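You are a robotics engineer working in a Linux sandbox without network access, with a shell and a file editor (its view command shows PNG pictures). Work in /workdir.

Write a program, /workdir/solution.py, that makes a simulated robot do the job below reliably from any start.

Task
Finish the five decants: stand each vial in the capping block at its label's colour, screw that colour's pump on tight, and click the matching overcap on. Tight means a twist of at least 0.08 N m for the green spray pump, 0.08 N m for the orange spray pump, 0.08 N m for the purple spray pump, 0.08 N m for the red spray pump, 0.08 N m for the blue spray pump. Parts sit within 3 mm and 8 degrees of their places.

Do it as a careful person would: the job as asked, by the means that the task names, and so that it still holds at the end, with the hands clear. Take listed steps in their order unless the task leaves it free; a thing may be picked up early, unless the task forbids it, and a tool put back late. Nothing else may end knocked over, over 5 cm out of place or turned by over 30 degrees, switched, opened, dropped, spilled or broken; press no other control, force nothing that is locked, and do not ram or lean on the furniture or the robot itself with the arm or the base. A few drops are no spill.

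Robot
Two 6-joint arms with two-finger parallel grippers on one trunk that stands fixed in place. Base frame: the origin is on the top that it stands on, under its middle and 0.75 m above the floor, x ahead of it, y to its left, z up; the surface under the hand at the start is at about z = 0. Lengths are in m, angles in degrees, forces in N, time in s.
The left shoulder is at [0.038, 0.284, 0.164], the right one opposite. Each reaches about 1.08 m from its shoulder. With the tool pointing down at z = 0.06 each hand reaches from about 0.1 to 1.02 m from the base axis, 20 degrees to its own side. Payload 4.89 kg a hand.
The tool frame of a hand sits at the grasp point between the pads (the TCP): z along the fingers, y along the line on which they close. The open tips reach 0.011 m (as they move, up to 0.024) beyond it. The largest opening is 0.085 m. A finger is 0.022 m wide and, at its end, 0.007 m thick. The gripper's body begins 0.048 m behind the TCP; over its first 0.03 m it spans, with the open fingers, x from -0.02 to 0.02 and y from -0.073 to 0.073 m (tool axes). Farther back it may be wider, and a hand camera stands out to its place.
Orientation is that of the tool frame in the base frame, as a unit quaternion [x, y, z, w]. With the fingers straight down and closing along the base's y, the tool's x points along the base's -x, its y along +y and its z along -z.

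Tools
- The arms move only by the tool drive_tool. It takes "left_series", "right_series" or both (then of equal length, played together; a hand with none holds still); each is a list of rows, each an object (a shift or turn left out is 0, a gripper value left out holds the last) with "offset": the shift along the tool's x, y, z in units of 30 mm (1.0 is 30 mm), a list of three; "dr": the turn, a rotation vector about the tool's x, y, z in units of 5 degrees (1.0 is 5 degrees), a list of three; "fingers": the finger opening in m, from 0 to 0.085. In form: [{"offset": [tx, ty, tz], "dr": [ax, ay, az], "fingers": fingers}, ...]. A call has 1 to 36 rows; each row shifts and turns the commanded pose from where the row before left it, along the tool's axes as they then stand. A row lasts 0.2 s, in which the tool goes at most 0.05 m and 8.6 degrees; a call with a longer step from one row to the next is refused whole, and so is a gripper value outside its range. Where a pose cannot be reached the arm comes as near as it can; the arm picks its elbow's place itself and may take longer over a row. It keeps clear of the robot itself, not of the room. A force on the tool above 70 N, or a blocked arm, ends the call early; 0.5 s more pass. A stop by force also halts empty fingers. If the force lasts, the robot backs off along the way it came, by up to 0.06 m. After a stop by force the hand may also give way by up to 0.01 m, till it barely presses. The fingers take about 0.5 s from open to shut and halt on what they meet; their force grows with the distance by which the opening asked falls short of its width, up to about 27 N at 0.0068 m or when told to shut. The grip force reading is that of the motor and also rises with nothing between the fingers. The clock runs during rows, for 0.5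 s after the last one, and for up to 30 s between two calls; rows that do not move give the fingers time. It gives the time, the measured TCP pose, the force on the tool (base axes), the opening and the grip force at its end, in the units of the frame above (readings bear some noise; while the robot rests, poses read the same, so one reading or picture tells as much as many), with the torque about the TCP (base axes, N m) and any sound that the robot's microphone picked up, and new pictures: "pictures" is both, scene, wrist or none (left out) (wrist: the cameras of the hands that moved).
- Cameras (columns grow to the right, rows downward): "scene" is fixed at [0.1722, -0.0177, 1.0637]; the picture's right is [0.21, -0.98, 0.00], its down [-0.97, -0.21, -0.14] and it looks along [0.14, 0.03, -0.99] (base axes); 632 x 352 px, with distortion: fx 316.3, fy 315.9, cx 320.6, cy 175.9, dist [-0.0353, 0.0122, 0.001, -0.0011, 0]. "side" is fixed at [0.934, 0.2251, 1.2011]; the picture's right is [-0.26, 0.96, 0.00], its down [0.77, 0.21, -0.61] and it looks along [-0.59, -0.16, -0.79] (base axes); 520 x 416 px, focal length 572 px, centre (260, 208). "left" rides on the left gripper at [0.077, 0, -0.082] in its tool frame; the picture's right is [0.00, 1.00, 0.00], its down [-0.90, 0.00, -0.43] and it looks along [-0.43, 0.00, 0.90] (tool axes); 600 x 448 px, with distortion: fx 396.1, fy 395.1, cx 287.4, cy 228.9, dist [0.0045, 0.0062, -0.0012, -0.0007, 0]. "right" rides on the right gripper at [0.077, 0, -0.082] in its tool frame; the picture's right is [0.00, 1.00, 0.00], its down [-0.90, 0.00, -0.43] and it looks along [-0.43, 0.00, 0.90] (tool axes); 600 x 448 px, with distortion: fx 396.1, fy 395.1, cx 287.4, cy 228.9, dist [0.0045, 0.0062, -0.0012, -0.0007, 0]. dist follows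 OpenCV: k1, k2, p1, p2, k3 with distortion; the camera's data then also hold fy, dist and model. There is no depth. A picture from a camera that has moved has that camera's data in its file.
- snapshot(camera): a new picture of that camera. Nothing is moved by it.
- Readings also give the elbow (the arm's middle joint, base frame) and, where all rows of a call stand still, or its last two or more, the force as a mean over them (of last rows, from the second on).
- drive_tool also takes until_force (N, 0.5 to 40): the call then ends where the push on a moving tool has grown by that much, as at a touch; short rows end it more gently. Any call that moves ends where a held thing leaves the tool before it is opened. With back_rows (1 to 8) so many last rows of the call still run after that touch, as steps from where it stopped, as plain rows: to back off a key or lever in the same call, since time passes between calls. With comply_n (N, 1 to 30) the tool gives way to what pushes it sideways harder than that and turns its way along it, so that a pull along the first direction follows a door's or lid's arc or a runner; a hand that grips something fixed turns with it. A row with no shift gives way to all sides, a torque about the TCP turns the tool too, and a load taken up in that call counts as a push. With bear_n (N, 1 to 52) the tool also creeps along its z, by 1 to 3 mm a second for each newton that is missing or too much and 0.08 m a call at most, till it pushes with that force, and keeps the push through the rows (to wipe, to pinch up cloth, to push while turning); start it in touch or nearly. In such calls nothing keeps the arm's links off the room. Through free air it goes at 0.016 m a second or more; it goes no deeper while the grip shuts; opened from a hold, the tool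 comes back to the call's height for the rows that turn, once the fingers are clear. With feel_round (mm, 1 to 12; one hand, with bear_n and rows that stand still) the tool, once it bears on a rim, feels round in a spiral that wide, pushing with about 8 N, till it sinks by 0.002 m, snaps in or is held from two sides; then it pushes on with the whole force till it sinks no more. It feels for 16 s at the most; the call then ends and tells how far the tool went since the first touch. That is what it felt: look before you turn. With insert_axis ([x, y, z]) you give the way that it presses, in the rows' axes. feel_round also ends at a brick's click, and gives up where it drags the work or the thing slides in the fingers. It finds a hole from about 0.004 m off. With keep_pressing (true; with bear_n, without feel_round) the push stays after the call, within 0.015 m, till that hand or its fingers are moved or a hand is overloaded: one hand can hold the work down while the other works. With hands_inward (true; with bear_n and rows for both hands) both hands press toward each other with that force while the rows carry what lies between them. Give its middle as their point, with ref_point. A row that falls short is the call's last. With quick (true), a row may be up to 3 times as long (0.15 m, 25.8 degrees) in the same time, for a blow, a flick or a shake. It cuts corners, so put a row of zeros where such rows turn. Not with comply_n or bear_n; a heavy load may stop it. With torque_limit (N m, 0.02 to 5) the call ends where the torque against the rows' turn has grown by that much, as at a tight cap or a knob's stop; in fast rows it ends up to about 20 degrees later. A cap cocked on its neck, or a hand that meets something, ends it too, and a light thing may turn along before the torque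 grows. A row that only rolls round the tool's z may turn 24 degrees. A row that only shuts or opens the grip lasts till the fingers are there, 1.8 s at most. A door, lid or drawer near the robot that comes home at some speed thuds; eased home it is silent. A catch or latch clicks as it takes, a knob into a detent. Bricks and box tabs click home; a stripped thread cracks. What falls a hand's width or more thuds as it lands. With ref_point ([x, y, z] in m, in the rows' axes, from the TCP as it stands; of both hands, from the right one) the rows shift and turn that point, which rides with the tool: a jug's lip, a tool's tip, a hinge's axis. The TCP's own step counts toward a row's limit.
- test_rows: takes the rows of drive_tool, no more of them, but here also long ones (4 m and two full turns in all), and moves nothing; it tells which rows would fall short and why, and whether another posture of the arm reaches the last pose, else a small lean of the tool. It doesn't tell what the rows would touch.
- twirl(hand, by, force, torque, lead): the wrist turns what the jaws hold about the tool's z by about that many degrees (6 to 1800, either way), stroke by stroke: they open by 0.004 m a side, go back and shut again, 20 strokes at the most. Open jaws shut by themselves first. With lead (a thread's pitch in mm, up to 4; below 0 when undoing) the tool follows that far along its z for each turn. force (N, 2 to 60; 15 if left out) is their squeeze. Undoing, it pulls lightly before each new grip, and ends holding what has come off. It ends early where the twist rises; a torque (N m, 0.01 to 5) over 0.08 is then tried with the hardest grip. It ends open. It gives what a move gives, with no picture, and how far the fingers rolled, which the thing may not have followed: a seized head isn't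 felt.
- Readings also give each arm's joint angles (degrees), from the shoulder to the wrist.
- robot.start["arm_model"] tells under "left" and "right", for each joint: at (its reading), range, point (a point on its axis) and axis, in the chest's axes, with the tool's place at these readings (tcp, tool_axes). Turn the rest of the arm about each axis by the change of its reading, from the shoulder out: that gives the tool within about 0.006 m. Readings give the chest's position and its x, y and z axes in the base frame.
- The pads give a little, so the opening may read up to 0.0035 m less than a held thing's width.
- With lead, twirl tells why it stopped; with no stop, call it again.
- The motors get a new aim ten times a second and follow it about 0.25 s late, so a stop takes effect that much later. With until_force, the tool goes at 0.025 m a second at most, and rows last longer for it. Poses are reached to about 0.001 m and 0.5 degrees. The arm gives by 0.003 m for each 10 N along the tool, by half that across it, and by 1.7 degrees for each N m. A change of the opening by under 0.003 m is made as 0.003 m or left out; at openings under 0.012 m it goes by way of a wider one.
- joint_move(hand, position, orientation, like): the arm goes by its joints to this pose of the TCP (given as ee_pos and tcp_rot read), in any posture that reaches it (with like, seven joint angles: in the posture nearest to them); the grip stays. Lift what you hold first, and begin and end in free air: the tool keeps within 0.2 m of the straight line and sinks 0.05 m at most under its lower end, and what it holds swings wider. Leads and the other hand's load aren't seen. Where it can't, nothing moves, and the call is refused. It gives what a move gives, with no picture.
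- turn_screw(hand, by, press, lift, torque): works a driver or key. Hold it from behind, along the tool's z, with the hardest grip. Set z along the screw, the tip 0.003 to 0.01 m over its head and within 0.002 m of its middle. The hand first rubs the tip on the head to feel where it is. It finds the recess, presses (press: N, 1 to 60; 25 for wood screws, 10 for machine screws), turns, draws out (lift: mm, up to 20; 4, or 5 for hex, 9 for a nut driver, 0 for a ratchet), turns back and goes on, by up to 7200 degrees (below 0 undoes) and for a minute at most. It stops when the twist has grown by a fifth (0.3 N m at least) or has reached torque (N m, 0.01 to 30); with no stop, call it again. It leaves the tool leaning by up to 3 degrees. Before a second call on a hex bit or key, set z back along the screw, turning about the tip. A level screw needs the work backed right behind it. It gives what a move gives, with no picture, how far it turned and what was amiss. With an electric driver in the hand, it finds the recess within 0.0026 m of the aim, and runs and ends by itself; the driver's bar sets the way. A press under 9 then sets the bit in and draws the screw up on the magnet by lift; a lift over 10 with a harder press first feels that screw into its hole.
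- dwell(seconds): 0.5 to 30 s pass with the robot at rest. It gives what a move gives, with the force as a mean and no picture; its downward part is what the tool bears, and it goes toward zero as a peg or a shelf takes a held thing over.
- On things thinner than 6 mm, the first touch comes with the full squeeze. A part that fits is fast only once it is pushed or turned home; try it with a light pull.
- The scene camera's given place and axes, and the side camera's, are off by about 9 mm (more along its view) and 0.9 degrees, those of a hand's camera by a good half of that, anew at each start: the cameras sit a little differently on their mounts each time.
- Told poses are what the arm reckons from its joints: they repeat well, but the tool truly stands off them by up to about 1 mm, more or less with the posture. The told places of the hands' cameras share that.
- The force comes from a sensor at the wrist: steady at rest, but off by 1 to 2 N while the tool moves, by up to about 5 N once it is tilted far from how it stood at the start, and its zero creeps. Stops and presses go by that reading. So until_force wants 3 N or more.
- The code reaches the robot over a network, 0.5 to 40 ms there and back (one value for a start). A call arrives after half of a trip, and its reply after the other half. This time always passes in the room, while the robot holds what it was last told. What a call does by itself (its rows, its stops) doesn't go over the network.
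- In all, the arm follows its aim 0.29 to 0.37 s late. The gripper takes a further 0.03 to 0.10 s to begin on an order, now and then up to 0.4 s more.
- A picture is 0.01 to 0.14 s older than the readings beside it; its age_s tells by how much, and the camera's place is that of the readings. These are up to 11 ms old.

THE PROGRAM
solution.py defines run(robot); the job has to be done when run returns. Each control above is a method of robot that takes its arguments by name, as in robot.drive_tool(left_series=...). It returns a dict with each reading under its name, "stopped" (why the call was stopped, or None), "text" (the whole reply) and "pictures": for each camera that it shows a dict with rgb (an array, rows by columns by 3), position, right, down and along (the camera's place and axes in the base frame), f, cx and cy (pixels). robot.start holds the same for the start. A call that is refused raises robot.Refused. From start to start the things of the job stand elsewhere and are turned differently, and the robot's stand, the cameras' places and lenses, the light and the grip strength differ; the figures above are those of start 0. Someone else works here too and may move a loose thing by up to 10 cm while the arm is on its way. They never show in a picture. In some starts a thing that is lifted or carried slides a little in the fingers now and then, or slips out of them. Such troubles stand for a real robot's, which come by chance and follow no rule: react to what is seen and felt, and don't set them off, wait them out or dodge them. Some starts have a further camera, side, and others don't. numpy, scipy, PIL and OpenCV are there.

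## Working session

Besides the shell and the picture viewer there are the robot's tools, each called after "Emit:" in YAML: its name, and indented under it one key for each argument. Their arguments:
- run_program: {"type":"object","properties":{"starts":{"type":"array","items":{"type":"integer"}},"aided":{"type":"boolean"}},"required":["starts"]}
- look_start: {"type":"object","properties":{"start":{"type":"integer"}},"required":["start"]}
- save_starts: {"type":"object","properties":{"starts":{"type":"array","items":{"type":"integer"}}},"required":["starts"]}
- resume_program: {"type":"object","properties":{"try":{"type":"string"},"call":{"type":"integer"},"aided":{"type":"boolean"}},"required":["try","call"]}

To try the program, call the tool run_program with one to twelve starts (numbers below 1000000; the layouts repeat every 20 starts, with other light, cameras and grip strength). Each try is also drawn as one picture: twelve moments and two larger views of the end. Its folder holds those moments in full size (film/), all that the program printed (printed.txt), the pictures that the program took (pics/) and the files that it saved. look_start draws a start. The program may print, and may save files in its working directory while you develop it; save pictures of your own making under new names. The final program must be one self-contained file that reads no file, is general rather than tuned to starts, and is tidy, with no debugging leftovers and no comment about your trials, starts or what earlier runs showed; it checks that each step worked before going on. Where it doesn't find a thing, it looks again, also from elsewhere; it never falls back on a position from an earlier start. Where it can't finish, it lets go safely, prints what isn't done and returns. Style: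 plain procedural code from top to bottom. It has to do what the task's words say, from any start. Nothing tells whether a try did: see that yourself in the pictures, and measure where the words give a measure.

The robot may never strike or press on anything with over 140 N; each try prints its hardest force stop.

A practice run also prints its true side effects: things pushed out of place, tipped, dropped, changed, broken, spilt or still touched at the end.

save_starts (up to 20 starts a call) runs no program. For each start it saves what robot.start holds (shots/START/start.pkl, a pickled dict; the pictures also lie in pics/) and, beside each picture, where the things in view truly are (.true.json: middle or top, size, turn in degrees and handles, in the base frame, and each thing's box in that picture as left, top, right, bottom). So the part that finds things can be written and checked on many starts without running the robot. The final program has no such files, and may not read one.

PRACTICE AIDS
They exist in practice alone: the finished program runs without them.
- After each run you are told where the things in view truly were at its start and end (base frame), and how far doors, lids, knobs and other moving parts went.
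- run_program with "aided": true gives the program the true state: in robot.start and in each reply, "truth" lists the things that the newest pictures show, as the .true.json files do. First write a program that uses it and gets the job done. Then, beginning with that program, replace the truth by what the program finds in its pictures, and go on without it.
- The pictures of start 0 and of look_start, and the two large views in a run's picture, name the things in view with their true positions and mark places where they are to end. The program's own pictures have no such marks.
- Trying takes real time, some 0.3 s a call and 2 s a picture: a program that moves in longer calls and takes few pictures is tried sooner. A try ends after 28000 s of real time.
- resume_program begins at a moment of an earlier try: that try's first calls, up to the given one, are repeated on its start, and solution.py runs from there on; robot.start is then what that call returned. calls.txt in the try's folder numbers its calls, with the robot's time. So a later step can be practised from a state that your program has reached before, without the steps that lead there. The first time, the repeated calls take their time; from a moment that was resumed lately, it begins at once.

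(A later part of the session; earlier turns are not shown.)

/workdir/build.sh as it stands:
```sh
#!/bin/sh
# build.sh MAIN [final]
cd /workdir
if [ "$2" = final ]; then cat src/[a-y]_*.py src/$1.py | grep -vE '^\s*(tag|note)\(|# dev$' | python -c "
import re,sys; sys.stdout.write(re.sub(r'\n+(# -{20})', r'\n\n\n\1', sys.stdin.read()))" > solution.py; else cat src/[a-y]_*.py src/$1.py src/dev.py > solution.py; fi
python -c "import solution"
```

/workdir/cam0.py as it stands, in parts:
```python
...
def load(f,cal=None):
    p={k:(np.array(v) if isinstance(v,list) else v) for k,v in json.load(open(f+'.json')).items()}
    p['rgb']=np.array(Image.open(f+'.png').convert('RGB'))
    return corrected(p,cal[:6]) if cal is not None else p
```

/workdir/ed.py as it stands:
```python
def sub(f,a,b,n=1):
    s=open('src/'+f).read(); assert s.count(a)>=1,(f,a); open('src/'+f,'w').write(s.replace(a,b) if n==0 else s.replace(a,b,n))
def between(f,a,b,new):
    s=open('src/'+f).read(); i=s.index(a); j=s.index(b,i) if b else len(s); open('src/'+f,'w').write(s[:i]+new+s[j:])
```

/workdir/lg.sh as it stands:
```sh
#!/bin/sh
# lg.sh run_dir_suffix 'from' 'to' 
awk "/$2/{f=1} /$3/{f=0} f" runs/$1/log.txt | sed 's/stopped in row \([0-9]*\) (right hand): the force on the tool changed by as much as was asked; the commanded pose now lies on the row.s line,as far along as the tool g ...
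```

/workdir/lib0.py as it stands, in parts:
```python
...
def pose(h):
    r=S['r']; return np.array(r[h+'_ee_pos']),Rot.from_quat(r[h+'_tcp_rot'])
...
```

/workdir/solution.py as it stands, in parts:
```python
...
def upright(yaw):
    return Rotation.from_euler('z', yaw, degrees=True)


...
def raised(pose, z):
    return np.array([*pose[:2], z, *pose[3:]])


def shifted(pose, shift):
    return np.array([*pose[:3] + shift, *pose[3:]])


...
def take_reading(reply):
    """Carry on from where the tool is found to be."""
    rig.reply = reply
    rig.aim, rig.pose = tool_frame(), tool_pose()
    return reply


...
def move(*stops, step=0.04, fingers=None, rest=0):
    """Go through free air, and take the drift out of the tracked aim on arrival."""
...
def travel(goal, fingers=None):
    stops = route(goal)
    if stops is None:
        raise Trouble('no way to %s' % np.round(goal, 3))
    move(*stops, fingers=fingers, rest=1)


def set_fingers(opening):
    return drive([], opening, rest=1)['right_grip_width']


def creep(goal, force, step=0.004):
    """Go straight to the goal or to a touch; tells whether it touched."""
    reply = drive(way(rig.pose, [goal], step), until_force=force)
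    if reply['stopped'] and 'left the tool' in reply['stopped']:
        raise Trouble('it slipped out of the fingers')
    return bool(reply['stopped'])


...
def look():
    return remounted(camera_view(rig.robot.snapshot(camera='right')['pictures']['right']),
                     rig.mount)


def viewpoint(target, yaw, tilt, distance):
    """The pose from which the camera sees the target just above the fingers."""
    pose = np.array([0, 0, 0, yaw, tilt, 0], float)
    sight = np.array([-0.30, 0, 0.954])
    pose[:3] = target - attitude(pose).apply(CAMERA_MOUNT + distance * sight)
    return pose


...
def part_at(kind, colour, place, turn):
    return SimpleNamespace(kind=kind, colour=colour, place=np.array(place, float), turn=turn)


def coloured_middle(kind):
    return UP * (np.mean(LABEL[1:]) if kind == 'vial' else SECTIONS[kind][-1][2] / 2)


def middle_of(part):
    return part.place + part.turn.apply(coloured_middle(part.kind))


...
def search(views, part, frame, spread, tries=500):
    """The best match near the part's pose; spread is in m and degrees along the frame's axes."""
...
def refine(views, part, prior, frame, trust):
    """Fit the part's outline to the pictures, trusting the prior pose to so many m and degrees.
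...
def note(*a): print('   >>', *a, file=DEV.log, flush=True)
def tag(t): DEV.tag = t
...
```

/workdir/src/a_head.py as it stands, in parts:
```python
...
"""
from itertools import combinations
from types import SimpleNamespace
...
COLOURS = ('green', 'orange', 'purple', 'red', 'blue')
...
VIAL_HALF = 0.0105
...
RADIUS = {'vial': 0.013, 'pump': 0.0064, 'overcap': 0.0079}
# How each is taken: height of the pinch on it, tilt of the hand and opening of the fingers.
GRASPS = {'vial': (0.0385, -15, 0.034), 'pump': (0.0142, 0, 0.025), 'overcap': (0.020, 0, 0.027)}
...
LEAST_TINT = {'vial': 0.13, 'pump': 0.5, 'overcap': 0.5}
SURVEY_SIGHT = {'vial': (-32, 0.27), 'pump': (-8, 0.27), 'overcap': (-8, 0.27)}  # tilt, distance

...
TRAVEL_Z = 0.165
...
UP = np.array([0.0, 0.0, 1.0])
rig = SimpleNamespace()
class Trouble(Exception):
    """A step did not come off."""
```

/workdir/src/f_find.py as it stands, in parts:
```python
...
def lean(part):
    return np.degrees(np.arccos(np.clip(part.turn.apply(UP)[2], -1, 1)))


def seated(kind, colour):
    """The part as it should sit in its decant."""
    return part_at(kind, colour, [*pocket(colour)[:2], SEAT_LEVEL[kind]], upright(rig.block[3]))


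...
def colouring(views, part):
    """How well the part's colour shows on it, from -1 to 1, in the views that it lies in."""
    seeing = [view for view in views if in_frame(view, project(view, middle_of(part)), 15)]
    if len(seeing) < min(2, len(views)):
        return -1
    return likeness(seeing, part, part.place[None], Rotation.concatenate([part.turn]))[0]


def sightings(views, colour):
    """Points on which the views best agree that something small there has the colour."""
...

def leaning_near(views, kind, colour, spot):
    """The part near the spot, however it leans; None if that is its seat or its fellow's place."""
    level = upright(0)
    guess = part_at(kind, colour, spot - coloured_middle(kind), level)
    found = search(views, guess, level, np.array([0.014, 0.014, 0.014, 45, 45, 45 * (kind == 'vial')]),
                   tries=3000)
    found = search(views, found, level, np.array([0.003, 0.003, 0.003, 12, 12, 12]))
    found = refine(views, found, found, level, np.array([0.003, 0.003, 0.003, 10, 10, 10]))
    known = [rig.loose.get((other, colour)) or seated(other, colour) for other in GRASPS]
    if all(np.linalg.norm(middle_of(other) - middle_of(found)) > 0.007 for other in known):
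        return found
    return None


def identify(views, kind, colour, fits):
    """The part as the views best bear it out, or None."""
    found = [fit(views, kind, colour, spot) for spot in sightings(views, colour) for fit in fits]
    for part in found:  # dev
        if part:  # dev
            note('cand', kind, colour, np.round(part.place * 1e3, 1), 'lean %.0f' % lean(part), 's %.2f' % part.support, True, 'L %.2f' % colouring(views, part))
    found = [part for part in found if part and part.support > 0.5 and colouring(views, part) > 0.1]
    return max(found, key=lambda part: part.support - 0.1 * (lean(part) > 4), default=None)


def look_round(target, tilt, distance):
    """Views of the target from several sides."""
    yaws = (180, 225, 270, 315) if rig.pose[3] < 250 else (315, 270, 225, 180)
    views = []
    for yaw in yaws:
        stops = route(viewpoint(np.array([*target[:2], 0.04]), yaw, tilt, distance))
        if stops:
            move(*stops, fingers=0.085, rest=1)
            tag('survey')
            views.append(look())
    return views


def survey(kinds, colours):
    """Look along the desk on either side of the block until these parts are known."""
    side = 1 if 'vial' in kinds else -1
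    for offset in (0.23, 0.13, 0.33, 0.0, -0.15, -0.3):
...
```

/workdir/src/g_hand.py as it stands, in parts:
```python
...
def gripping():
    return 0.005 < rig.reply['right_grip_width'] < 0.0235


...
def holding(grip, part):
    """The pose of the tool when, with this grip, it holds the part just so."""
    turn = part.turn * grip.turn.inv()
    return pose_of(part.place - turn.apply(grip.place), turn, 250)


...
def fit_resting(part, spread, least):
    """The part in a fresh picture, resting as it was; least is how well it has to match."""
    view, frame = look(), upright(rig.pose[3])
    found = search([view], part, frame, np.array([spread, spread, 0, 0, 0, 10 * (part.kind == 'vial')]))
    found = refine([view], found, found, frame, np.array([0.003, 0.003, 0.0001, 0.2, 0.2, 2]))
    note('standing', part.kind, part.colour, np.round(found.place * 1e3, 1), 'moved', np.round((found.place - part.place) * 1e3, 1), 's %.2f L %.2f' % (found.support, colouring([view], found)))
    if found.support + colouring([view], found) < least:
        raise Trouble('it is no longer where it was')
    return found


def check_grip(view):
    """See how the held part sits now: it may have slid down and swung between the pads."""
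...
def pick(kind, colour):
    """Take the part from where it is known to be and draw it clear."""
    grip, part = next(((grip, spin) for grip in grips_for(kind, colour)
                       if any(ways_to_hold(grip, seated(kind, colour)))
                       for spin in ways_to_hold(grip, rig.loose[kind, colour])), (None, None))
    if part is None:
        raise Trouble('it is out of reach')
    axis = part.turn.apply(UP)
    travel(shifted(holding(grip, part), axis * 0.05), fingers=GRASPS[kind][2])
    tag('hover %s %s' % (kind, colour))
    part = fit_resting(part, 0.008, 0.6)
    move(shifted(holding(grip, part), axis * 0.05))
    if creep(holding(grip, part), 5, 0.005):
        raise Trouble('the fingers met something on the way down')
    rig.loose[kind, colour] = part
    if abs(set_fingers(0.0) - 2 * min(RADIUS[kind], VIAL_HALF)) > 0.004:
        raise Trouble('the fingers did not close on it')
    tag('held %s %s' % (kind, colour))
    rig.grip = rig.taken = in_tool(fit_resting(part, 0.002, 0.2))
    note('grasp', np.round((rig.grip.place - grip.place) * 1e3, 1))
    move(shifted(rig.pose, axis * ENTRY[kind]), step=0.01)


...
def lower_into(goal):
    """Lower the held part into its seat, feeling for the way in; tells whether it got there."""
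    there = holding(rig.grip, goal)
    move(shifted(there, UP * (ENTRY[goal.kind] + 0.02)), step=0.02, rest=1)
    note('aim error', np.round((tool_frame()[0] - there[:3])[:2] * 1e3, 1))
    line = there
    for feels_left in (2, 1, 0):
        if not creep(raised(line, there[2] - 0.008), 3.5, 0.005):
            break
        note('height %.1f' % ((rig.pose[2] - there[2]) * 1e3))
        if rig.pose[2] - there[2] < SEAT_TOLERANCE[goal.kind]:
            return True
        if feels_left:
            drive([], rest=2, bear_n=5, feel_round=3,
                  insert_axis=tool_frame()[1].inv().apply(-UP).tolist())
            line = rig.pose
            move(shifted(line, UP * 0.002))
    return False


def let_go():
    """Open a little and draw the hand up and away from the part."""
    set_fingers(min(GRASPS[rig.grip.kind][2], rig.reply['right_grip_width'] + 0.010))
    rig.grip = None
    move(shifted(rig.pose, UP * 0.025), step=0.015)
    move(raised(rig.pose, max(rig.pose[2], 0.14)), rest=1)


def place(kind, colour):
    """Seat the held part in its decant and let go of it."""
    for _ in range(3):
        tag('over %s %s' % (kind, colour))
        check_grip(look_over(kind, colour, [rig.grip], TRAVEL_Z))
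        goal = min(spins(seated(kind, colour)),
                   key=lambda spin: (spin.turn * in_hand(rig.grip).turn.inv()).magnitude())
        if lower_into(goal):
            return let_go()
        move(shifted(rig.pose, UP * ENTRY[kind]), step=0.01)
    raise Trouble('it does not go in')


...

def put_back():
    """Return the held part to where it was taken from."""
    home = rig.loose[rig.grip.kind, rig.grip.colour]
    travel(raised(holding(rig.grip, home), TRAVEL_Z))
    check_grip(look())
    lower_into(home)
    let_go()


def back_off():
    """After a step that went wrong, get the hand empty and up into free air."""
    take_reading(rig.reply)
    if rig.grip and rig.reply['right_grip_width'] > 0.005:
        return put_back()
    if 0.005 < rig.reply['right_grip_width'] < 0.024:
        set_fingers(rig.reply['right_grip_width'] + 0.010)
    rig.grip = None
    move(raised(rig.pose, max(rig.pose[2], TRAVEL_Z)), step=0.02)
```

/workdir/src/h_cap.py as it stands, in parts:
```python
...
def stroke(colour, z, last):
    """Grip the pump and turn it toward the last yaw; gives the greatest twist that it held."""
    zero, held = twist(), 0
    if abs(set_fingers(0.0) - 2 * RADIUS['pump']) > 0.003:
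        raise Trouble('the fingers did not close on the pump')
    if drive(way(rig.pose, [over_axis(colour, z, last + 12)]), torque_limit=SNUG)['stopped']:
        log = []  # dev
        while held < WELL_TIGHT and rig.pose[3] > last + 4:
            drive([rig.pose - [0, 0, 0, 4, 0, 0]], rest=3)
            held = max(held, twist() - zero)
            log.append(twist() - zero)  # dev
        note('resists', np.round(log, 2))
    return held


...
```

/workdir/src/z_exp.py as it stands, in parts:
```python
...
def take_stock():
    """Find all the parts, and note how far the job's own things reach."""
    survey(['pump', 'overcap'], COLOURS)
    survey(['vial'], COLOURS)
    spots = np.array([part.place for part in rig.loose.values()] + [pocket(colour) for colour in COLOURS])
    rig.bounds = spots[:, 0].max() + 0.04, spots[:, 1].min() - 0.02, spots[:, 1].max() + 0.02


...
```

```bash
cd /workdir; ./lg.sh 024_start46 '===== vial green' '===== vial red' 210 | head -150; cat t24.py
```

```text
   >> ===== vial green
#68 84s drive  [279.7,391.0,106.8] yaw=260.6 z=[2.7,14.1] F=[0.5,-0.7,-0.2] Tz=0.05 w=34.0  
#69 pic hover vial green
   >> standing vial green [280.7 392.7   6. ] moved [ 0.5 -0.5 -0. ] s 0.68 L 0.97
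#70 86s drive  [280.3,390.4,106.8] yaw=260.6 z=[2.7,14.1] F=[0.5,-0.6,-0.4] Tz=0.05 w=34.0  
#71 88s drive {'until_force': 5} [280.3,389.7,57.0] yaw=260.6 z=[2.7,14.1] F=[0.8,-0.4,-0.5] Tz=0.06 w=34.0  
#72 89s drive  [280.3,389.7,56.9] yaw=260.0 z=[2.5,14.2] F=[0.9,-0.5,-0.1] Tz=0.07 w=21.1  
#73 pic held vial green
   >> standing vial green [281.2 392.4   6. ] moved [ 0.6 -0.3 -0. ] s 0.71 L 0.96
   >> grasp [ 0.1 -0.5  0.8]
#74 91s drive  [280.3,389.7,83.9] yaw=260.0 z=[2.5,14.2] F=[0.6,-0.3,-0.9] Tz=0.05 w=21.1  
#78 95s drive  [166.3,34.4,165.1] yaw=246.1 z=[5.7,13.6] F=[0.8,-0.5,-0.4] Tz=0.06 w=21.1  
#79 pic over vial green
      T citrus decant vial [168, 38, 142] -113.0 0 rel[1.7, 3.6, -23.1]
   >> edges 108 167 29
   >> block [ 0.01  0.01 -0.02 -0.02]
   >> grip [-0.  -0.1  0.1] [0.  1.1 0.1] s 0.79 0.86
#80 97s drive  [167.0,34.4,111.1] yaw=246.1 z=[5.7,13.6] F=[1.1,-0.5,-0.3] Tz=0.07 w=21.1  
   >> aim error [0.1 0.3]
#81 100s drive {'until_force': 3.5} [167.1,34.1,81.8] yaw=246.1 z=[5.7,13.6] F=[0.7,-0.5,-0.7] Tz=0.04 w=21.1 STOP9 
#82 pic down vial green
      T citrus decant vial [169, 38, 59] -113.0 0 rel[1.9, 3.9, -22.8]
   >> grip [ 0.  -0.1  0.2] [-0.1  1.3  0.1] s 0.71 0.68
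   >> height 18.9 True
#83 112s drive {'bear_n': 5,'feel_round': 3,'insert_axis': [0.25681486370272594,-0.0055518889622207385,0.9664446711065778]} [167.4,31.6,62.9] yaw=245.5 z=[6.2,14.4] F=[0.8,-0.3,0.4] Tz=0.06 w=21.1 stopped in ro
#84 113s drive  [167.6,31.8,64.7] yaw=245.6 z=[6.2,14.4] F=[1.1,-0.8,-0.5] Tz=0.1 w=21.1  
#85 114s drive {'until_force': 3.5} [167.5,31.6,62.9] yaw=245.6 z=[6.1,14.4] F=[1.1,-0.7,0.8] Tz=0.08 w=21.1 STOP3 
#86 pic down vial green
      T citrus decant vial [169, 36, 40] -114.0 1 rel[1.5, 4.4, -22.9]
   >> grip [ 0.  -0.3  0.2] [0.2 1.3 0. ] s 0.79 0.79
   >> height 0.1 True
#87 116s drive  [167.5,31.6,62.8] yaw=245.6 z=[6.1,14.4] F=[1.2,-0.8,-0.1] Tz=0.08 w=31.3  
#88 117s drive  [167.5,31.4,87.4] yaw=245.6 z=[6.1,14.4] F=[1.1,-0.9,-0.4] Tz=0.09 w=31.3  
#89 118s drive  [167.4,31.7,139.8] yaw=245.6 z=[6.1,14.4] F=[0.8,-0.7,-0.5] Tz=0.06 w=31.3  
#93 120s drive  [167.8,34.0,140.1] yaw=245.7 z=[6.3,13.4] F=[0.8,-0.5,0.4] Tz=0.08 w=31.3  
#94 pic after vial green
   >> edges 191 200 60
   >> block [ 0.33 -0.7  -0.19  0.25]
   >> tint 4.38
   >> ===== vial orange
#100 124s drive  [219.0,319.1,105.3] yaw=259.6 z=[2.6,14.4] F=[0.7,-0.2,0.3] Tz=0.05 w=34.3  
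#101 pic hover vial orange
   >> standing vial orange [218.8 321.6   5.8] moved [ 0.1 -0.4  0. ] s 0.96 L 0.80
#102 125s drive  [219.0,319.1,105.4] yaw=259.6 z=[2.6,14.4] F=[0.7,-0.4,0.4] Tz=0.05 w=34.3  
#103 128s drive {'until_force': 5} [218.6,318.1,55.8] yaw=259.6 z=[2.6,14.4] F=[0.7,-0.4,-0.2] Tz=0.07 w=34.3  
#104 129s drive  [218.7,318.1,55.7] yaw=259.5 z=[2.2,14.7] F=[0.7,-0.6,0.3] Tz=0.06 w=21.1  
#105 pic held vial orange
   >> standing vial orange [218.8 321.4   5.8] moved [ 0.1 -0.3 -0. ] s 0.86 L 0.78
   >> grasp [-0.1  0.1 -0.2]
#106 130s drive  [218.7,318.1,84.1] yaw=259.5 z=[2.2,14.7] F=[0.9,-0.5,-0.9] Tz=0.04 w=21.1  
#110 134s drive  [185.9,72.3,165.3] yaw=244.6 z=[6.2,13.3] F=[1.1,-0.2,-0.4] Tz=0.06 w=21.1  
#111 pic over vial orange
      T amber decant vial [188, 76, 143] -115.0 0 rel[2.1, 3.7, -22.3]
   >> edges 147 170 42
   >> block [-0.09  0.3   0.33 -0.01]
   >> grip [-0.  -0.1  0.4] [-0.2  1.5 -0. ] s 0.82 0.82
#112 136s drive  [186.0,72.2,110.1] yaw=244.7 z=[6.1,13.4] F=[0.8,-0.6,-0.2] Tz=0.09 w=21.1  
   >> aim error [ 0.4 -0.5]
#113 138s drive {'until_force': 3.5} [185.2,72.6,80.7] yaw=244.7 z=[6.1,13.3] F=[0.3,-1.6,-0.7] Tz=0.08 w=20.7 STOP9 
#114 pic down vial orange
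      T amber decant vial [187, 76, 58] -115.0 0 rel[1.8, 3.4, -22.7]
   >> grip [0.  0.2 0.5] [-0.2  1.6 -0. ] s 0.82 0.82
   >> height 18.8 True
#115 160s drive {'bear_n': 5,'feel_round': 3,'insert_axis': [0.25515178827481666,-0.002621983694538879,0.9668974558564463]} [184.6,67.8,61.6] yaw=246.1 z=[6.6,13.6] F=[0.7,-1.0,5.1] Tz=0.05 w=20.7  ['the right 
#116 160s drive  [184.5,67.8,61.7] yaw=246.1 z=[6.6,13.6] F=[0.7,-0.3,0.7] Tz=0.04 w=20.7  
#117 162s drive {'until_force': 3.5} [184.6,67.8,61.7] yaw=246.1 z=[6.6,13.6] F=[0.9,-0.5,1.0] Tz=0.04 w=20.7 STOP3 
#118 pic down vial orange
      T capping block [205, 111, 16] 66.0 0 
      T citrus decant vial [170, 33, 40] -114.0 0 rel[-14.6, -34.8, -21.7]
      T amber decant vial [186, 72, 40] -114.0 1 rel[1.4, 4.2, -21.7]
   >> grip [ 0.  -0.3  6.7] [ 0.2 21.5 -0.2] s 0.68 0.86
   >> SLID
   >> height 9.0 True
#119 168s drive {'bear_n': 5,'feel_round': 3,'insert_axis': [0.26400964879120087,0.008442692300768675,0.964483087613184]} [186.1,66.0,61.6] yaw=246.1 z=[5.9,14.3] F=[0.5,-0.7,0.9] Tz=0.05 w=20.7 stopped in row 
#120 169s drive  [186.2,66.3,63.5] yaw=246.1 z=[5.8,14.4] F=[0.6,-0.4,-0.7] Tz=0.06 w=20.7  
#121 171s drive {'until_force': 3.5} [186.6,66.6,61.7] yaw=246.1 z=[6.0,14.3] F=[0.8,-0.5,0.9] Tz=0.07 w=20.7 STOP3 
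#122 pic down vial orange
      T amber decant vial [188, 71, 40] -114.0 1 rel[1.4, 4.4, -21.7]
   >> grip [ 0.  -0.2 -0.2] [ 0.1 -0.5 -0.2] s 0.71 0.64
   >> height 9.1 True
#123 172s drive  [186.2,66.4,89.6] yaw=246.1 z=[5.8,14.4] F=[0.9,-0.5,-0.8] Tz=0.06 w=20.7  
#127 175s drive  [187.3,75.4,165.3] yaw=245.3 z=[-3.4,-5.7] F=[-0.7,0.1,-0.6] Tz=0.05 w=20.7  
#128 pic over vial orange
      T amber decant vial [185, 71, 143] -114.0 22 rel[-2.3, -4.4, -22.3]
   >> edges 82 113 3
#130 178s drive  [238.0,114.4,274.9] yaw=179.9 z=[-9.9,-0.2] F=[-0.8,0.6,-1.0] Tz=0.05 w=20.7  
#131 pic above
      T amber decant vial [232, 114, 253] 180.0 25 rel[-6.0, -0.4, -21.9]
   >> NOTE block moved [ 0.5 -5.1 -0.2  0.6]
#135 182s drive  [188.8,70.4,164.7] yaw=245.5 z=[-3.2,-5.6] F=[-0.6,0.7,-0.2] Tz=0.06 w=20.7  
#136 pic over vial orange
      T amber decant vial [187, 66, 143] -114.0 22 rel[-1.8, -4.4, -21.7]
   >> edges 128 161 40
   >> block [-0.26 -0.04 -0.05 -0.05]
   >> grip [ 0.   0.1 -1.9] [ 0.1 -3.1 -0.1] s 0.75 0.75
   >> SLID
#137 184s drive  [187.8,70.5,105.8] yaw=245.5 z=[-3.2,-5.6] F=[-0.5,0.5,-0.2] Tz=0.06 w=20.7  
   >> aim error [-0.1 -0.1]
#138 186s drive {'until_force': 3.5} [187.9,70.5,80.8] yaw=245.5 z=[-3.2,-5.6] F=[0.1,1.7,1.2] Tz=0.07 w=20.7 STOP8 
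#139 pic down vial orange
      T amber decant vial [186, 67, 59] -114.0 22 rel[-1.9, -3.5, -21.8]
   >> grip [0.  0.1 0.6] [ 0.  -2.4 -0.1] s 0.64 0.57
   >> height 23.2 True
#140 195s drive {'bear_n': 5,'feel_round': 3,'insert_axis': [-0.11203787375946644,-0.010316121138451956,0.9936503874543172]} [187.1,71.3,80.5] yaw=246.6 z=[-2.7,-5.7] F=[-0.3,1.1,1.0] Tz=0.04 w=20.7 stopped in 
#141 196s drive  [187.1,71.3,82.1] yaw=246.6 z=[-2.5,-5.8] F=[-0.2,0.7,-0.4] Tz=0.04 w=20.7  
#142 197s drive {'until_force': 3.5} [187.4,71.8,80.0] yaw=246.6 z=[-2.4,-5.7] F=[-0.1,1.0,0.7] Tz=0.03 w=20.7 STOP3 
#143 pic down vial orange
   >> grip [ 0.  -0.1  1.1] [-0.  -1.4 -0.2] s 0.61 0.57
   >> height 22.4 True
#144 214s drive {'bear_n': 5,'feel_round': 3,'insert_axis': [-0.10798097663660695,0.0007796460406975306,0.9941526546947683]} [189.0,81.2,76.0] yaw=246.4 z=[-2.8,-5.5] F=[0.6,1.3,3.8] Tz=0.04 w=20.7  ['the right
#145 215s drive  [188.7,80.4,76.6] yaw=246.3 z=[-2.8,-5.5] F=[-0.3,0.8,0.1] Tz=0.04 w=20.7  
#146 216s drive {'until_force': 3.5} [188.9,80.8,76.5] yaw=246.3 z=[-2.8,-5.5] F=[-0.1,1.1,0.4] Tz=0.03 w=20.7 STOP3 
#147 pic down vial orange
      T capping block [203, 110, 16] 65.0 0 
      T citrus decant vial [168, 32, 40] -115.0 0 
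      T amber decant vial [187, 77, 54] -113.0 21 rel[-1.9, -3.8, -22.5]
   >> grip [0.  0.  0.8] [ 0.  -2.4 -0.2] s 0.64 0.61
   >> height 18.9 True
#148 218s drive  [188.7,80.3,104.4] yaw=246.3 z=[-2.8,-5.5] F=[-0.5,0.6,-1.0] Tz=0.02 w=20.7  
#152 220s drive  [187.3,70.7,164.7] yaw=245.4 z=[-3.0,-5.7] F=[-0.3,0.7,-0.6] Tz=0.06 w=20.7  
#153 pic over vial orange
      T amber decant vial [185, 67, 143] -114.0 22 rel[-2.3, -3.7, -21.7]
   >> edges 123 154 37
   >> block [-1.6   0.25  0.08 -0.94]
   >> grip [0.  0.1 0.6] [ 0.1 -2.5 -0.2] s 0.71 0.75
#154 222s drive  [184.9,71.4,105.6] yaw=244.5 z=[-3.0,-5.5] F=[-0.3,0.9,-0.1] Tz=0.05 w=20.7  
   >> aim error [-0.7  0.3]
#155 224s drive {'until_force': 3.5} [185.4,71.5,80.4] yaw=244.5 z=[-3.0,-5.5] F=[-0.4,0.9,0.6] Tz=0.04 w=20.7 STOP8 
#156 pic down vial orange
      T amber decant vial [183, 68, 58] -115.0 21 rel[-2.4, -3.5, -22.4]
   >> grip [0.  0.1 0.6] [ 0.  -2.5 -0.1] s 0.64 0.57
   >> height 22.8 True
#157 233s drive {'bear_n': 5,'feel_round': 3,'insert_axis': [-0.10977608682840782,-0.005531655191495358,0.9939409497306588]} [184.2,72.8,80.1] yaw=245.5 z=[-2.4,-5.6] F=[-0.5,0.9,0.6] Tz=0.05 w=20.7 stopped in 
#158 234s drive  [184.2,72.8,81.6] yaw=245.5 z=[-2.3,-5.5] F=[-0.7,0.8,-0.4] Tz=0.06 w=20.7  
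#159 235s drive {'until_force': 3.5} [184.7,73.3,79.7] yaw=245.5 z=[-2.3,-5.5] F=[-0.3,0.9,0.1] Tz=0.05 w=20.7 STOP3 
#160 pic down vial orange
   >> grip [0.  0.  0.5] [ 0.1 -2.9 -0.1] s 0.64 0.61
   >> height 22.1 True
#161 242s drive {'bear_n': 5,'feel_round': 3,'insert_axis': [-0.10464533691218253,0.003960201970300475,0.9945017195876991]} [184.2,75.0,79.5] yaw=244.9 z=[-2.0,-5.4] F=[-0.5,0.7,0.4] Tz=0.02 w=20.7 stopped in r
#162 243s drive  [184.2,74.9,81.2] yaw=244.9 z=[-1.9,-5.4] F=[-0.6,0.8,-0.3] Tz=0.03 w=20.7  
#163 244s drive {'until_force': 3.5} [184.7,75.1,79.0] yaw=244.9 z=[-1.9,-5.4] F=[-0.3,1.2,0.4] Tz=0.05 w=20.7 STOP3 
#164 pic down vial orange
      T citrus decant vial [166, 33, 40] -115.0 0 
      T amber decant vial [183, 72, 57] -115.0 21 rel[-1.7, -3.1, -22.0]
   >> grip [ 0.  -0.   0.6] [ 0.  -2.4 -0.2] s 0.61 0.64
   >> height 21.4 True
#165 246s drive  [184.3,75.1,107.2] yaw=244.9 z=[-1.9,-5.4] F=[-0.3,0.5,-0.9] Tz=0.03 w=20.7  
   >> TROUBLE it does not go in
#167 249s drive  [218.9,322.2,164.3] yaw=258.9 z=[-1.8,-6.3] F=[-0.6,0.6,-0.4] Tz=0.05 w=20.7  
#168 pic 
import glob,pickle,numpy as np,sys,solution
for d in sorted(glob.glob('runs/0*')):
    if int(d[5:8])<int(sys.argv[1]): continue
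    try: R=pickle.load(open(d+'/recs.pkl','rb'))
    except Exception: continue
    first={}; said=set(); touched=set()
    for r in R:
        w=r['tag'].split()
        if w and w[0]=='held': touched.add(w[2]+w[1])
        for t in r.get('truth') or []:
            n=t['name']; c=np.array(t['centre'])
            VN=dict(zip(('citrus','amber','violet','cedar','marine'),('green','orange','purple','red','blue')))
            key=VN.get(n.split()[0],n.split()[0])+n.split()[-1]
            if key in touched: continue
            same=[u for u in r['truth'] if u['name']==n]
            if n not in first: first[n]=[c]
            elif min(np.linalg.norm(c-f) for f in first[n])>0.008 and n not in said: said.add(n); print(d,r['n'],r['tag'],n,first[n][0],c,len(same))
```

```bash
cd /workdir; ls runs/026_start63/film; python - <<'E'
import pickle
s=pickle.load(open('shots/0/start.pkl','rb'))
import pprint
pprint.pprint(s['arm_model']['left'])
E
```

```text
00_0s.png
01_19s.png
02_36s.png
03_65s.png
04_86s.png
05_106s.png
06_122s.png
07_149s.png
08_178s.png
09_212s.png
10_267s.png
11_318s.png
{'at': [9.1, -0.6, 0.0, 90.38, 89.75, 89.97, 9.09],
 'axis': [[0.0, 0.0, -1.0],
          [0.1582, 0.9874, 0.0],
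          [0.0, 0.0, 0.0],
          [0.1582, 0.9874, 0.0],
          [-0.1582, -0.9874, 0.0],
          [0.9874, -0.1582, -0.0004],
          [0.0004, 0.0004, 1.0]],
 'point': [[0.06, 0.42, 0.0],
           [0.0382, 0.2837, 0.0],
           [0.0382, 0.2837, 0.0],
           [0.0545, 0.4138, 0.425],
           [0.4415, 0.3518, 0.4266],
           [0.4214, 0.2264, 0.4266],
           [0.5201, 0.2105, 0.3265]],
 'range': [[-170.0, 170.0],
           [-95.0, 112.0],
           [0.0, 0.0],
           [2.0, 164.0],
           [-66.0, 273.0],
           [-170.0, 170.0],
           [-175.0, 175.0]],
 'slides': [False, False, False, False, False, False, False],
 'tcp': [0.5201, 0.2104, 0.1845],
 'tool_axes': [[-1.0, 0.0003, 0.0004],
               [0.0003, 1.0, -0.0004],
               [-0.0004, -0.0004, -1.0]]}
```

View /workdir/runs/026_start63/film.png

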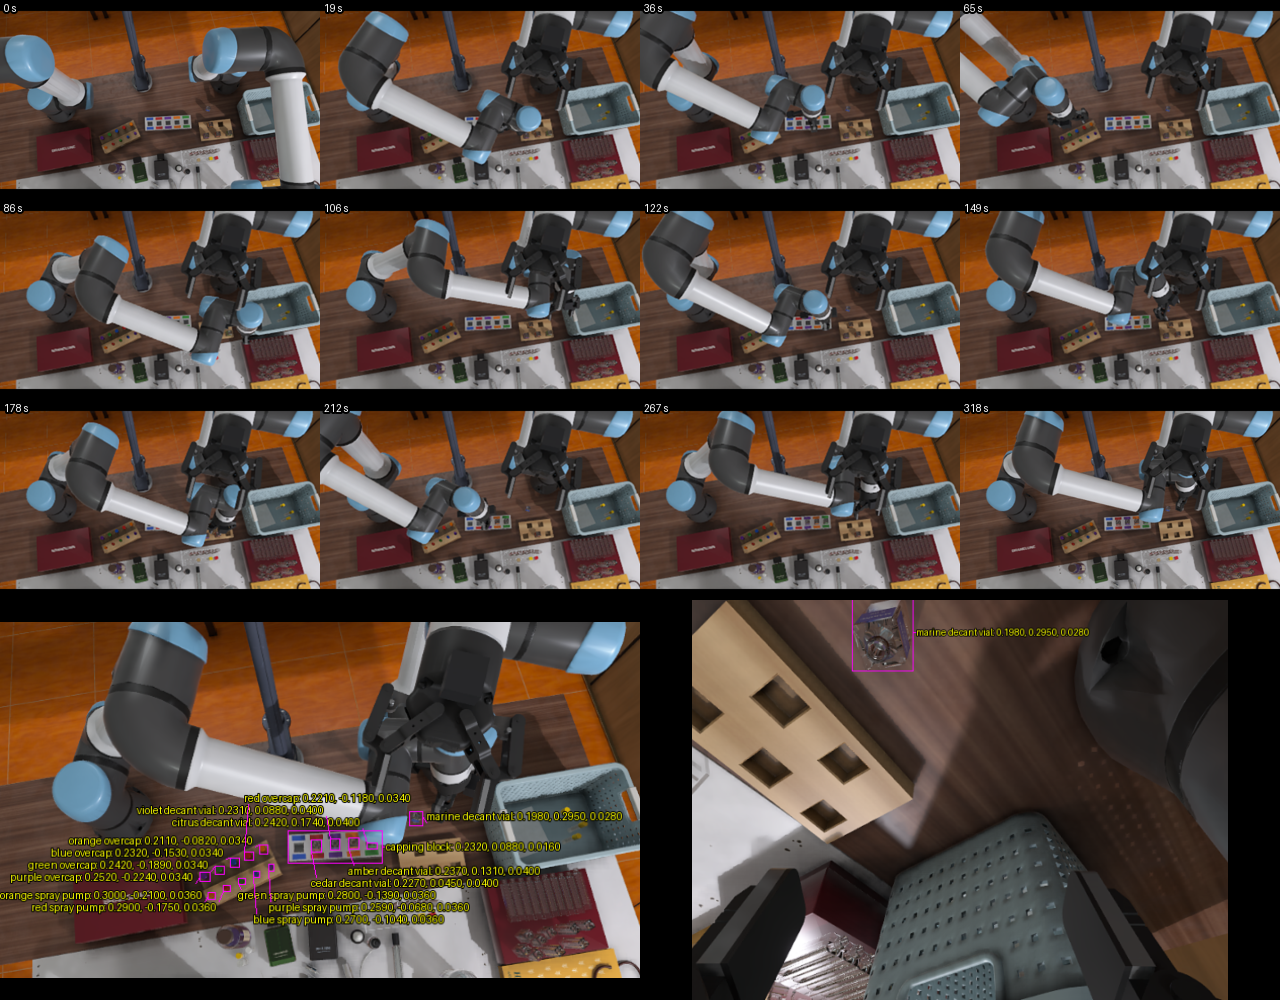

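```bash
cd /workdir; python - <<'E'
import glob,json
for s in range(20):
    T={}
    for f in glob.glob('shots/%d/**/*.true.json'%s,recursive=True):
        d=json.load(open(f))
        for t in (d if isinstance(d,list) else d.get('things',d.get('truth',[]))):
            T[t['name']]=t
    print(s,[(n.split()[0],t.get('centre')) for n,t in T.items() if 'decant vial' in n and t['centre'][2]<0.031], sum('decant vial' in n for n in T))
E
ls runs | tr '\n' ' '
```

```text
0 [] 5
1 [] 5
2 [] 5
3 [('marine', [0.198, 0.294, 0.028])] 5
4 [('citrus', [0.309, 0.393, 0.028])] 5
5 [] 5
6 [] 5
7 [] 5
8 [] 5
9 [] 5
10 [] 5
11 [] 5
12 [] 5
13 [] 5
14 [] 5
15 [] 5
16 [] 5
17 [('amber', [0.196, 0.267, 0.028])] 5
18 [] 5
19 [] 5
002_start0 003_start0 004_start0 005_start0 006_start0 007_start0 008_start0 009_start0 010_start0 011_start4 012_start1 013_start2 013_start3 013_start5 013_start6 014_start6 015_start3 016_start2 017_start10 017_start14 017_start17 017_start19 017_start4 017_start6 018_start14 018_start6 019_start10 019_start17 019_start19 019_start6 020_start17 021_start17 022_start23 022_start28 022_start30 022_start34 022_start37 022_start39 023_start39 024_start30 024_start41 024_start42 024_start44 024_start45 024_start46 024_start47 024_start49 024_start51 024_start52 024_start53 024_start55 025_start6 026_start60 026_start63 026_start76 026_start78 
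```

```bash
cd /workdir; cp -r src src_v26; python - <<'E'
from ed import *
between('f_find.py','def leaning_near',None,'''def leaning_near(views, kind, colour, spot):
    """The part leaning near the spot, or None."""
    level = upright(0)
    guess = part_at(kind, colour, spot - coloured_middle(kind), level)
    found = search(views, guess, level, np.array([0.014, 0.014, 0.014, 45, 45, 45 * (kind == 'vial')]),
                   tries=3000)
    found = search(views, found, level, np.array([0.003, 0.003, 0.003, 12, 12, 12]))
    found = refine(views, found, found, level, np.array([0.003, 0.003, 0.003, 10, 10, 10]))
    others = [rig.loose.get((other, colour)) or seated(other, colour) for other in GRASPS]
    apart = min(np.linalg.norm(middle_of(other) - middle_of(found)) for other in others)
    return found if apart > 0.007 and lean(found) < MOST_LEAN else None


def identify(views, kind, colour, fits):
    """The part as the views best bear it out, or None."""
    found = [fit(views, kind, colour, spot) for spot in sightings(views, colour) for fit in fits]
    for part in found:  # dev
        if part:  # dev
            note('cand', kind, colour, np.round(part.place * 1e3, 1), 'lean %.0f' % lean(part), 's %.2f' % part.support, True, 'L %.2f' % colouring(views, part))
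    found = [part for part in found if part and part.support > 0.5 and colouring(views, part) > 0.1]
    return max(found, key=lambda part: part.support - 0.1 * (lean(part) > 4), default=None)


def look_round(y, tilt):
    """Views of the stretch of desk about y, from as many sides as the hand gets to."""
    target = np.array([WORK_X, np.clip(y, *WORK_Y), 0.04])
    views = []
    for yaw in (180, 225, 270, 315) if rig.pose[3] < 250 else (315, 270, 225, 180):
        with suppress(Trouble):
            travel(viewpoint(target, yaw, tilt, 0.27), fingers=0.085)
            tag('survey')
            views.append(look())
    return views


def survey(wanted, stretches, fits):
    """Look round one stretch after another until the wanted parts are known.

    Their fellows are noted anew as well, since a holder is moved with all that is in it.
    """
    tilt = SURVEY_TILT[wanted[0][0]]
    for y in stretches:
        missing = [name for name in wanted if name not in rig.loose]
        if not missing:
            return
        fellows = [name for name in rig.loose if SURVEY_TILT[name[0]] == tilt]
        views = look_round(y, tilt)
        for name in (fellows + missing) * (len(views) > 1):
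            part = identify(views, *name, fits if name in missing else [standing_near])
            if part:
                rig.loose[name] = part


def desk_stretches(kind):
    """Where along the desk to look for a kind of part, the likeliest place first."""
    side = 1 if kind == 'vial' else -1
    return [rig.block[1] + side * offset for offset in (0.23, 0.13, 0.33, 0.0, -0.15, -0.3)]


def find_again(kind, colour):
    """Find a part that is no longer as it was: under the hand first, then anywhere."""
    rig.loose.pop((kind, colour), None)
    survey([(kind, colour)], [rig.pose[1]] + desk_stretches(kind), [standing_near, leaning_near])
''')
sub('a_head.py',"SURVEY_SIGHT = {'vial': (-32, 0.27), 'pump': (-8, 0.27), 'overcap': (-8, 0.27)}  # tilt, distance",
"""SURVEY_TILT = {'vial': -32, 'pump': -8, 'overcap': -8}
MOST_LEAN = 40
WORK_X, WORK_Y = 0.255, (-0.35, 0.44)  # the strip of desk that the camera is aimed at""")
sub('a_head.py',"from itertools import combinations","from contextlib import suppress\nfrom itertools import combinations")
between('g_hand.py','def put_back',None,'''def back_off():
    """After a step that went wrong, put back what is held and get up into free air."""
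    take_reading(rig.reply)
    if rig.grip and gripping():
        home = rig.loose[rig.grip.kind, rig.grip.colour]
        travel(raised(holding(rig.grip, home), TRAVEL_Z))
        with suppress(Trouble):
            check_grip(look())
            lower_into(home)
    let_go()
''')
between('g_hand.py','def let_go','def place','''def let_go():
    """Open the fingers a little, if anything is between them, and draw the hand up and away."""
    if gripping():
        set_fingers(rig.reply['right_grip_width'] + 0.010)
    rig.grip = None
    move(shifted(rig.pose, UP * 0.025), step=0.015)
    move(raised(rig.pose, max(rig.pose[2], 0.14)), rest=1)


''')
sub('g_hand.py',"""        if not creep(raised(line, there[2] - 0.008), 3.5, 0.005):
            break
""","""        touched = creep(raised(line, there[2] - 0.008), 3.5, 0.005)
        if not gripping():
            raise Trouble('it slipped out of the fingers')
        if not touched:
            break
""")
sub('g_hand.py',"""    if found.support + colouring([view], found) < least:
""","""    if found.support < least or found.support + colouring([view], found) < 1.5 * least:
""")
sub('g_hand.py',"fit_resting(part, 0.008, 0.6)","fit_resting(part, 0.008, 0.36)")
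sub('g_hand.py',"fit_resting(part, 0.002, 0.2)","fit_resting(part, 0.002, 0.15)")
sub('g_hand.py',"""    if abs(set_fingers(0.0) - 2 * min(RADIUS[kind], VIAL_HALF)) > 0.004:
""","""    if abs(set_fingers(0.0) - WIDTH[kind]) > 0.0018:
""")
sub('h_cap.py',"2 * RADIUS['pump']) > 0.003","WIDTH['pump']) > 0.003")
sub('a_head.py',"# How each is taken","WIDTH = {'vial': 0.021, 'pump': 0.0131, 'overcap': 0.0158}  # as the fingers read it\n# How each is taken")
for f in ('z_main.py','z_exp.py'):
    sub(f,"""    survey(['pump', 'overcap'], COLOURS)
    survey(['vial'], COLOURS)
""","""    for kinds in (('pump', 'overcap'), ('vial',)):
        survey(list(product(kinds, COLOURS)), desk_stretches(kinds[0]), [standing_near])
""")
sub('a_head.py',"from itertools import combinations","from itertools import combinations, product")
E
./build.sh z_main; grep -n "def gripping" -A3 solution.py
```

```text
786:def gripping():
787-    return 0.005 < rig.reply['right_grip_width'] < 0.0235
788-
789-
```

```bash
cd /workdir; python - <<'E'
from ed import *
sub('g_hand.py',"""    if found.support < least or found.support + colouring([view], found) < 1.5 * least:
""","""    if found.support + colouring([view], found) < least:
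""")
sub('g_hand.py',"fit_resting(part, 0.008, 0.36)","fit_resting(part, 0.008, 0.5)")
sub('g_hand.py',"fit_resting(part, 0.002, 0.15)","fit_resting(part, 0.002, 0.2)")
sub('g_hand.py','''    """Open the fingers a little, if anything is between them, and draw the hand up and away."""
    if gripping():
''','''    """Open the fingers a little and draw the hand up and away."""
    if rig.reply['right_grip_width'] < 0.033:
''')
E
./build.sh z_main final; wc -l solution.py; awk 'length>100' solution.py | wc -l; python -m pyflakes solution.py 2>&1 | head; ./build.sh z_main; cat rep.py
```

```text
1083 solution.py
13
python3.13: No module named pyflakes
import sys,re,glob
for run in sys.argv[1:]:
  for d in sorted(glob.glob("runs/%03d_start%s"%(int(run.split('.')[0]),run.split('.')[1] if '.' in run else '*'))):
    print('##',d,end=''); line=''
    L=open(d+'/log.txt').read().split('\n'); pg=None
    for l in L:
        m=re.match(r'\s+>> (.*)',l)
        if 'feel_round' in l: line+=' FEEL'; continue
        if 'left the tool' in l: line+=' LEFT(%s)'%l[:60]
        if 'heard' in l and 'snap' not in l: line+=' '+re.search(r'heard.*',l)[0]
        if not m: continue
        t=m[1]
        if t.startswith('====='):
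            w=t.split(); line+=('\n' if w[2]=='green' else ' |')+' '+w[1][0].upper()+w[2][0]+':'
        elif t.startswith('height'): line+=' h'+'%.0f'%float(t.split()[1])
        elif t.startswith('grip'): pg=t
        elif t.startswith('SLID'): line+=' SLID'+re.sub(r'\s+',' ',pg[4:])
        elif t.startswith('turned'):
            if int(t.split()[1])>300: line+=' t'+t.split()[1]
        elif t.startswith('resists'): v=list(map(float,t[9:].strip(' []').split())); line+=' r%d:%.2f'%(len(v),max(v,default=0))
        elif t.startswith(('standing','sits')):
            s,Lk=map(float,re.search(r's (\S+) L (\S+)',t).groups())
            if s+Lk<0.95: line+=' %s(s%.2f,L%.2f)'%(t[:3],s,Lk)
        elif t.startswith('edges'):
            a,b,c=map(int,t.split()[1:])
            if a<0.68*b or c<16: line+=' E%d/%d/%d'%(a,b,c)
        elif t.startswith('NOTE top'): line+='' if 0.7<float(t[9:])<2 else ' top'+t[9:]
        elif t.startswith('tint'):
            if float(t[5:])<1.5: line+=' '+t
        elif t.startswith('block'):
            v=list(map(float,t[t.index('[')+1:-1].split())); v[3]=(v[3]+180)%360-180
            if max(map(abs,v))>1.2: line+=' B'+str([round(x,1) for x in v])
        elif t.startswith(('TROUBLE','FAILED','STOPPED','real','Traceback','NOTE')): line+=' <'+t+'>'
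    print(line)
```

```bash
cd /workdir; python - <<'E'
from ed import *
sub('g_hand.py',"""        travel(raised(holding(rig.grip, home), TRAVEL_Z))
        with suppress(Trouble):
            check_grip(look())
            lower_into(home)
    let_go()
""","""        with suppress(Trouble):
            travel(raised(holding(rig.grip, home), TRAVEL_Z))
            check_grip(look())
            if lower_into(home):
                return let_go()
        if gripping():
            creep(raised(rig.pose, 0.04), 3.5)
    let_go()
""")
E
./build.sh z_main
```

```text
(no output)
```

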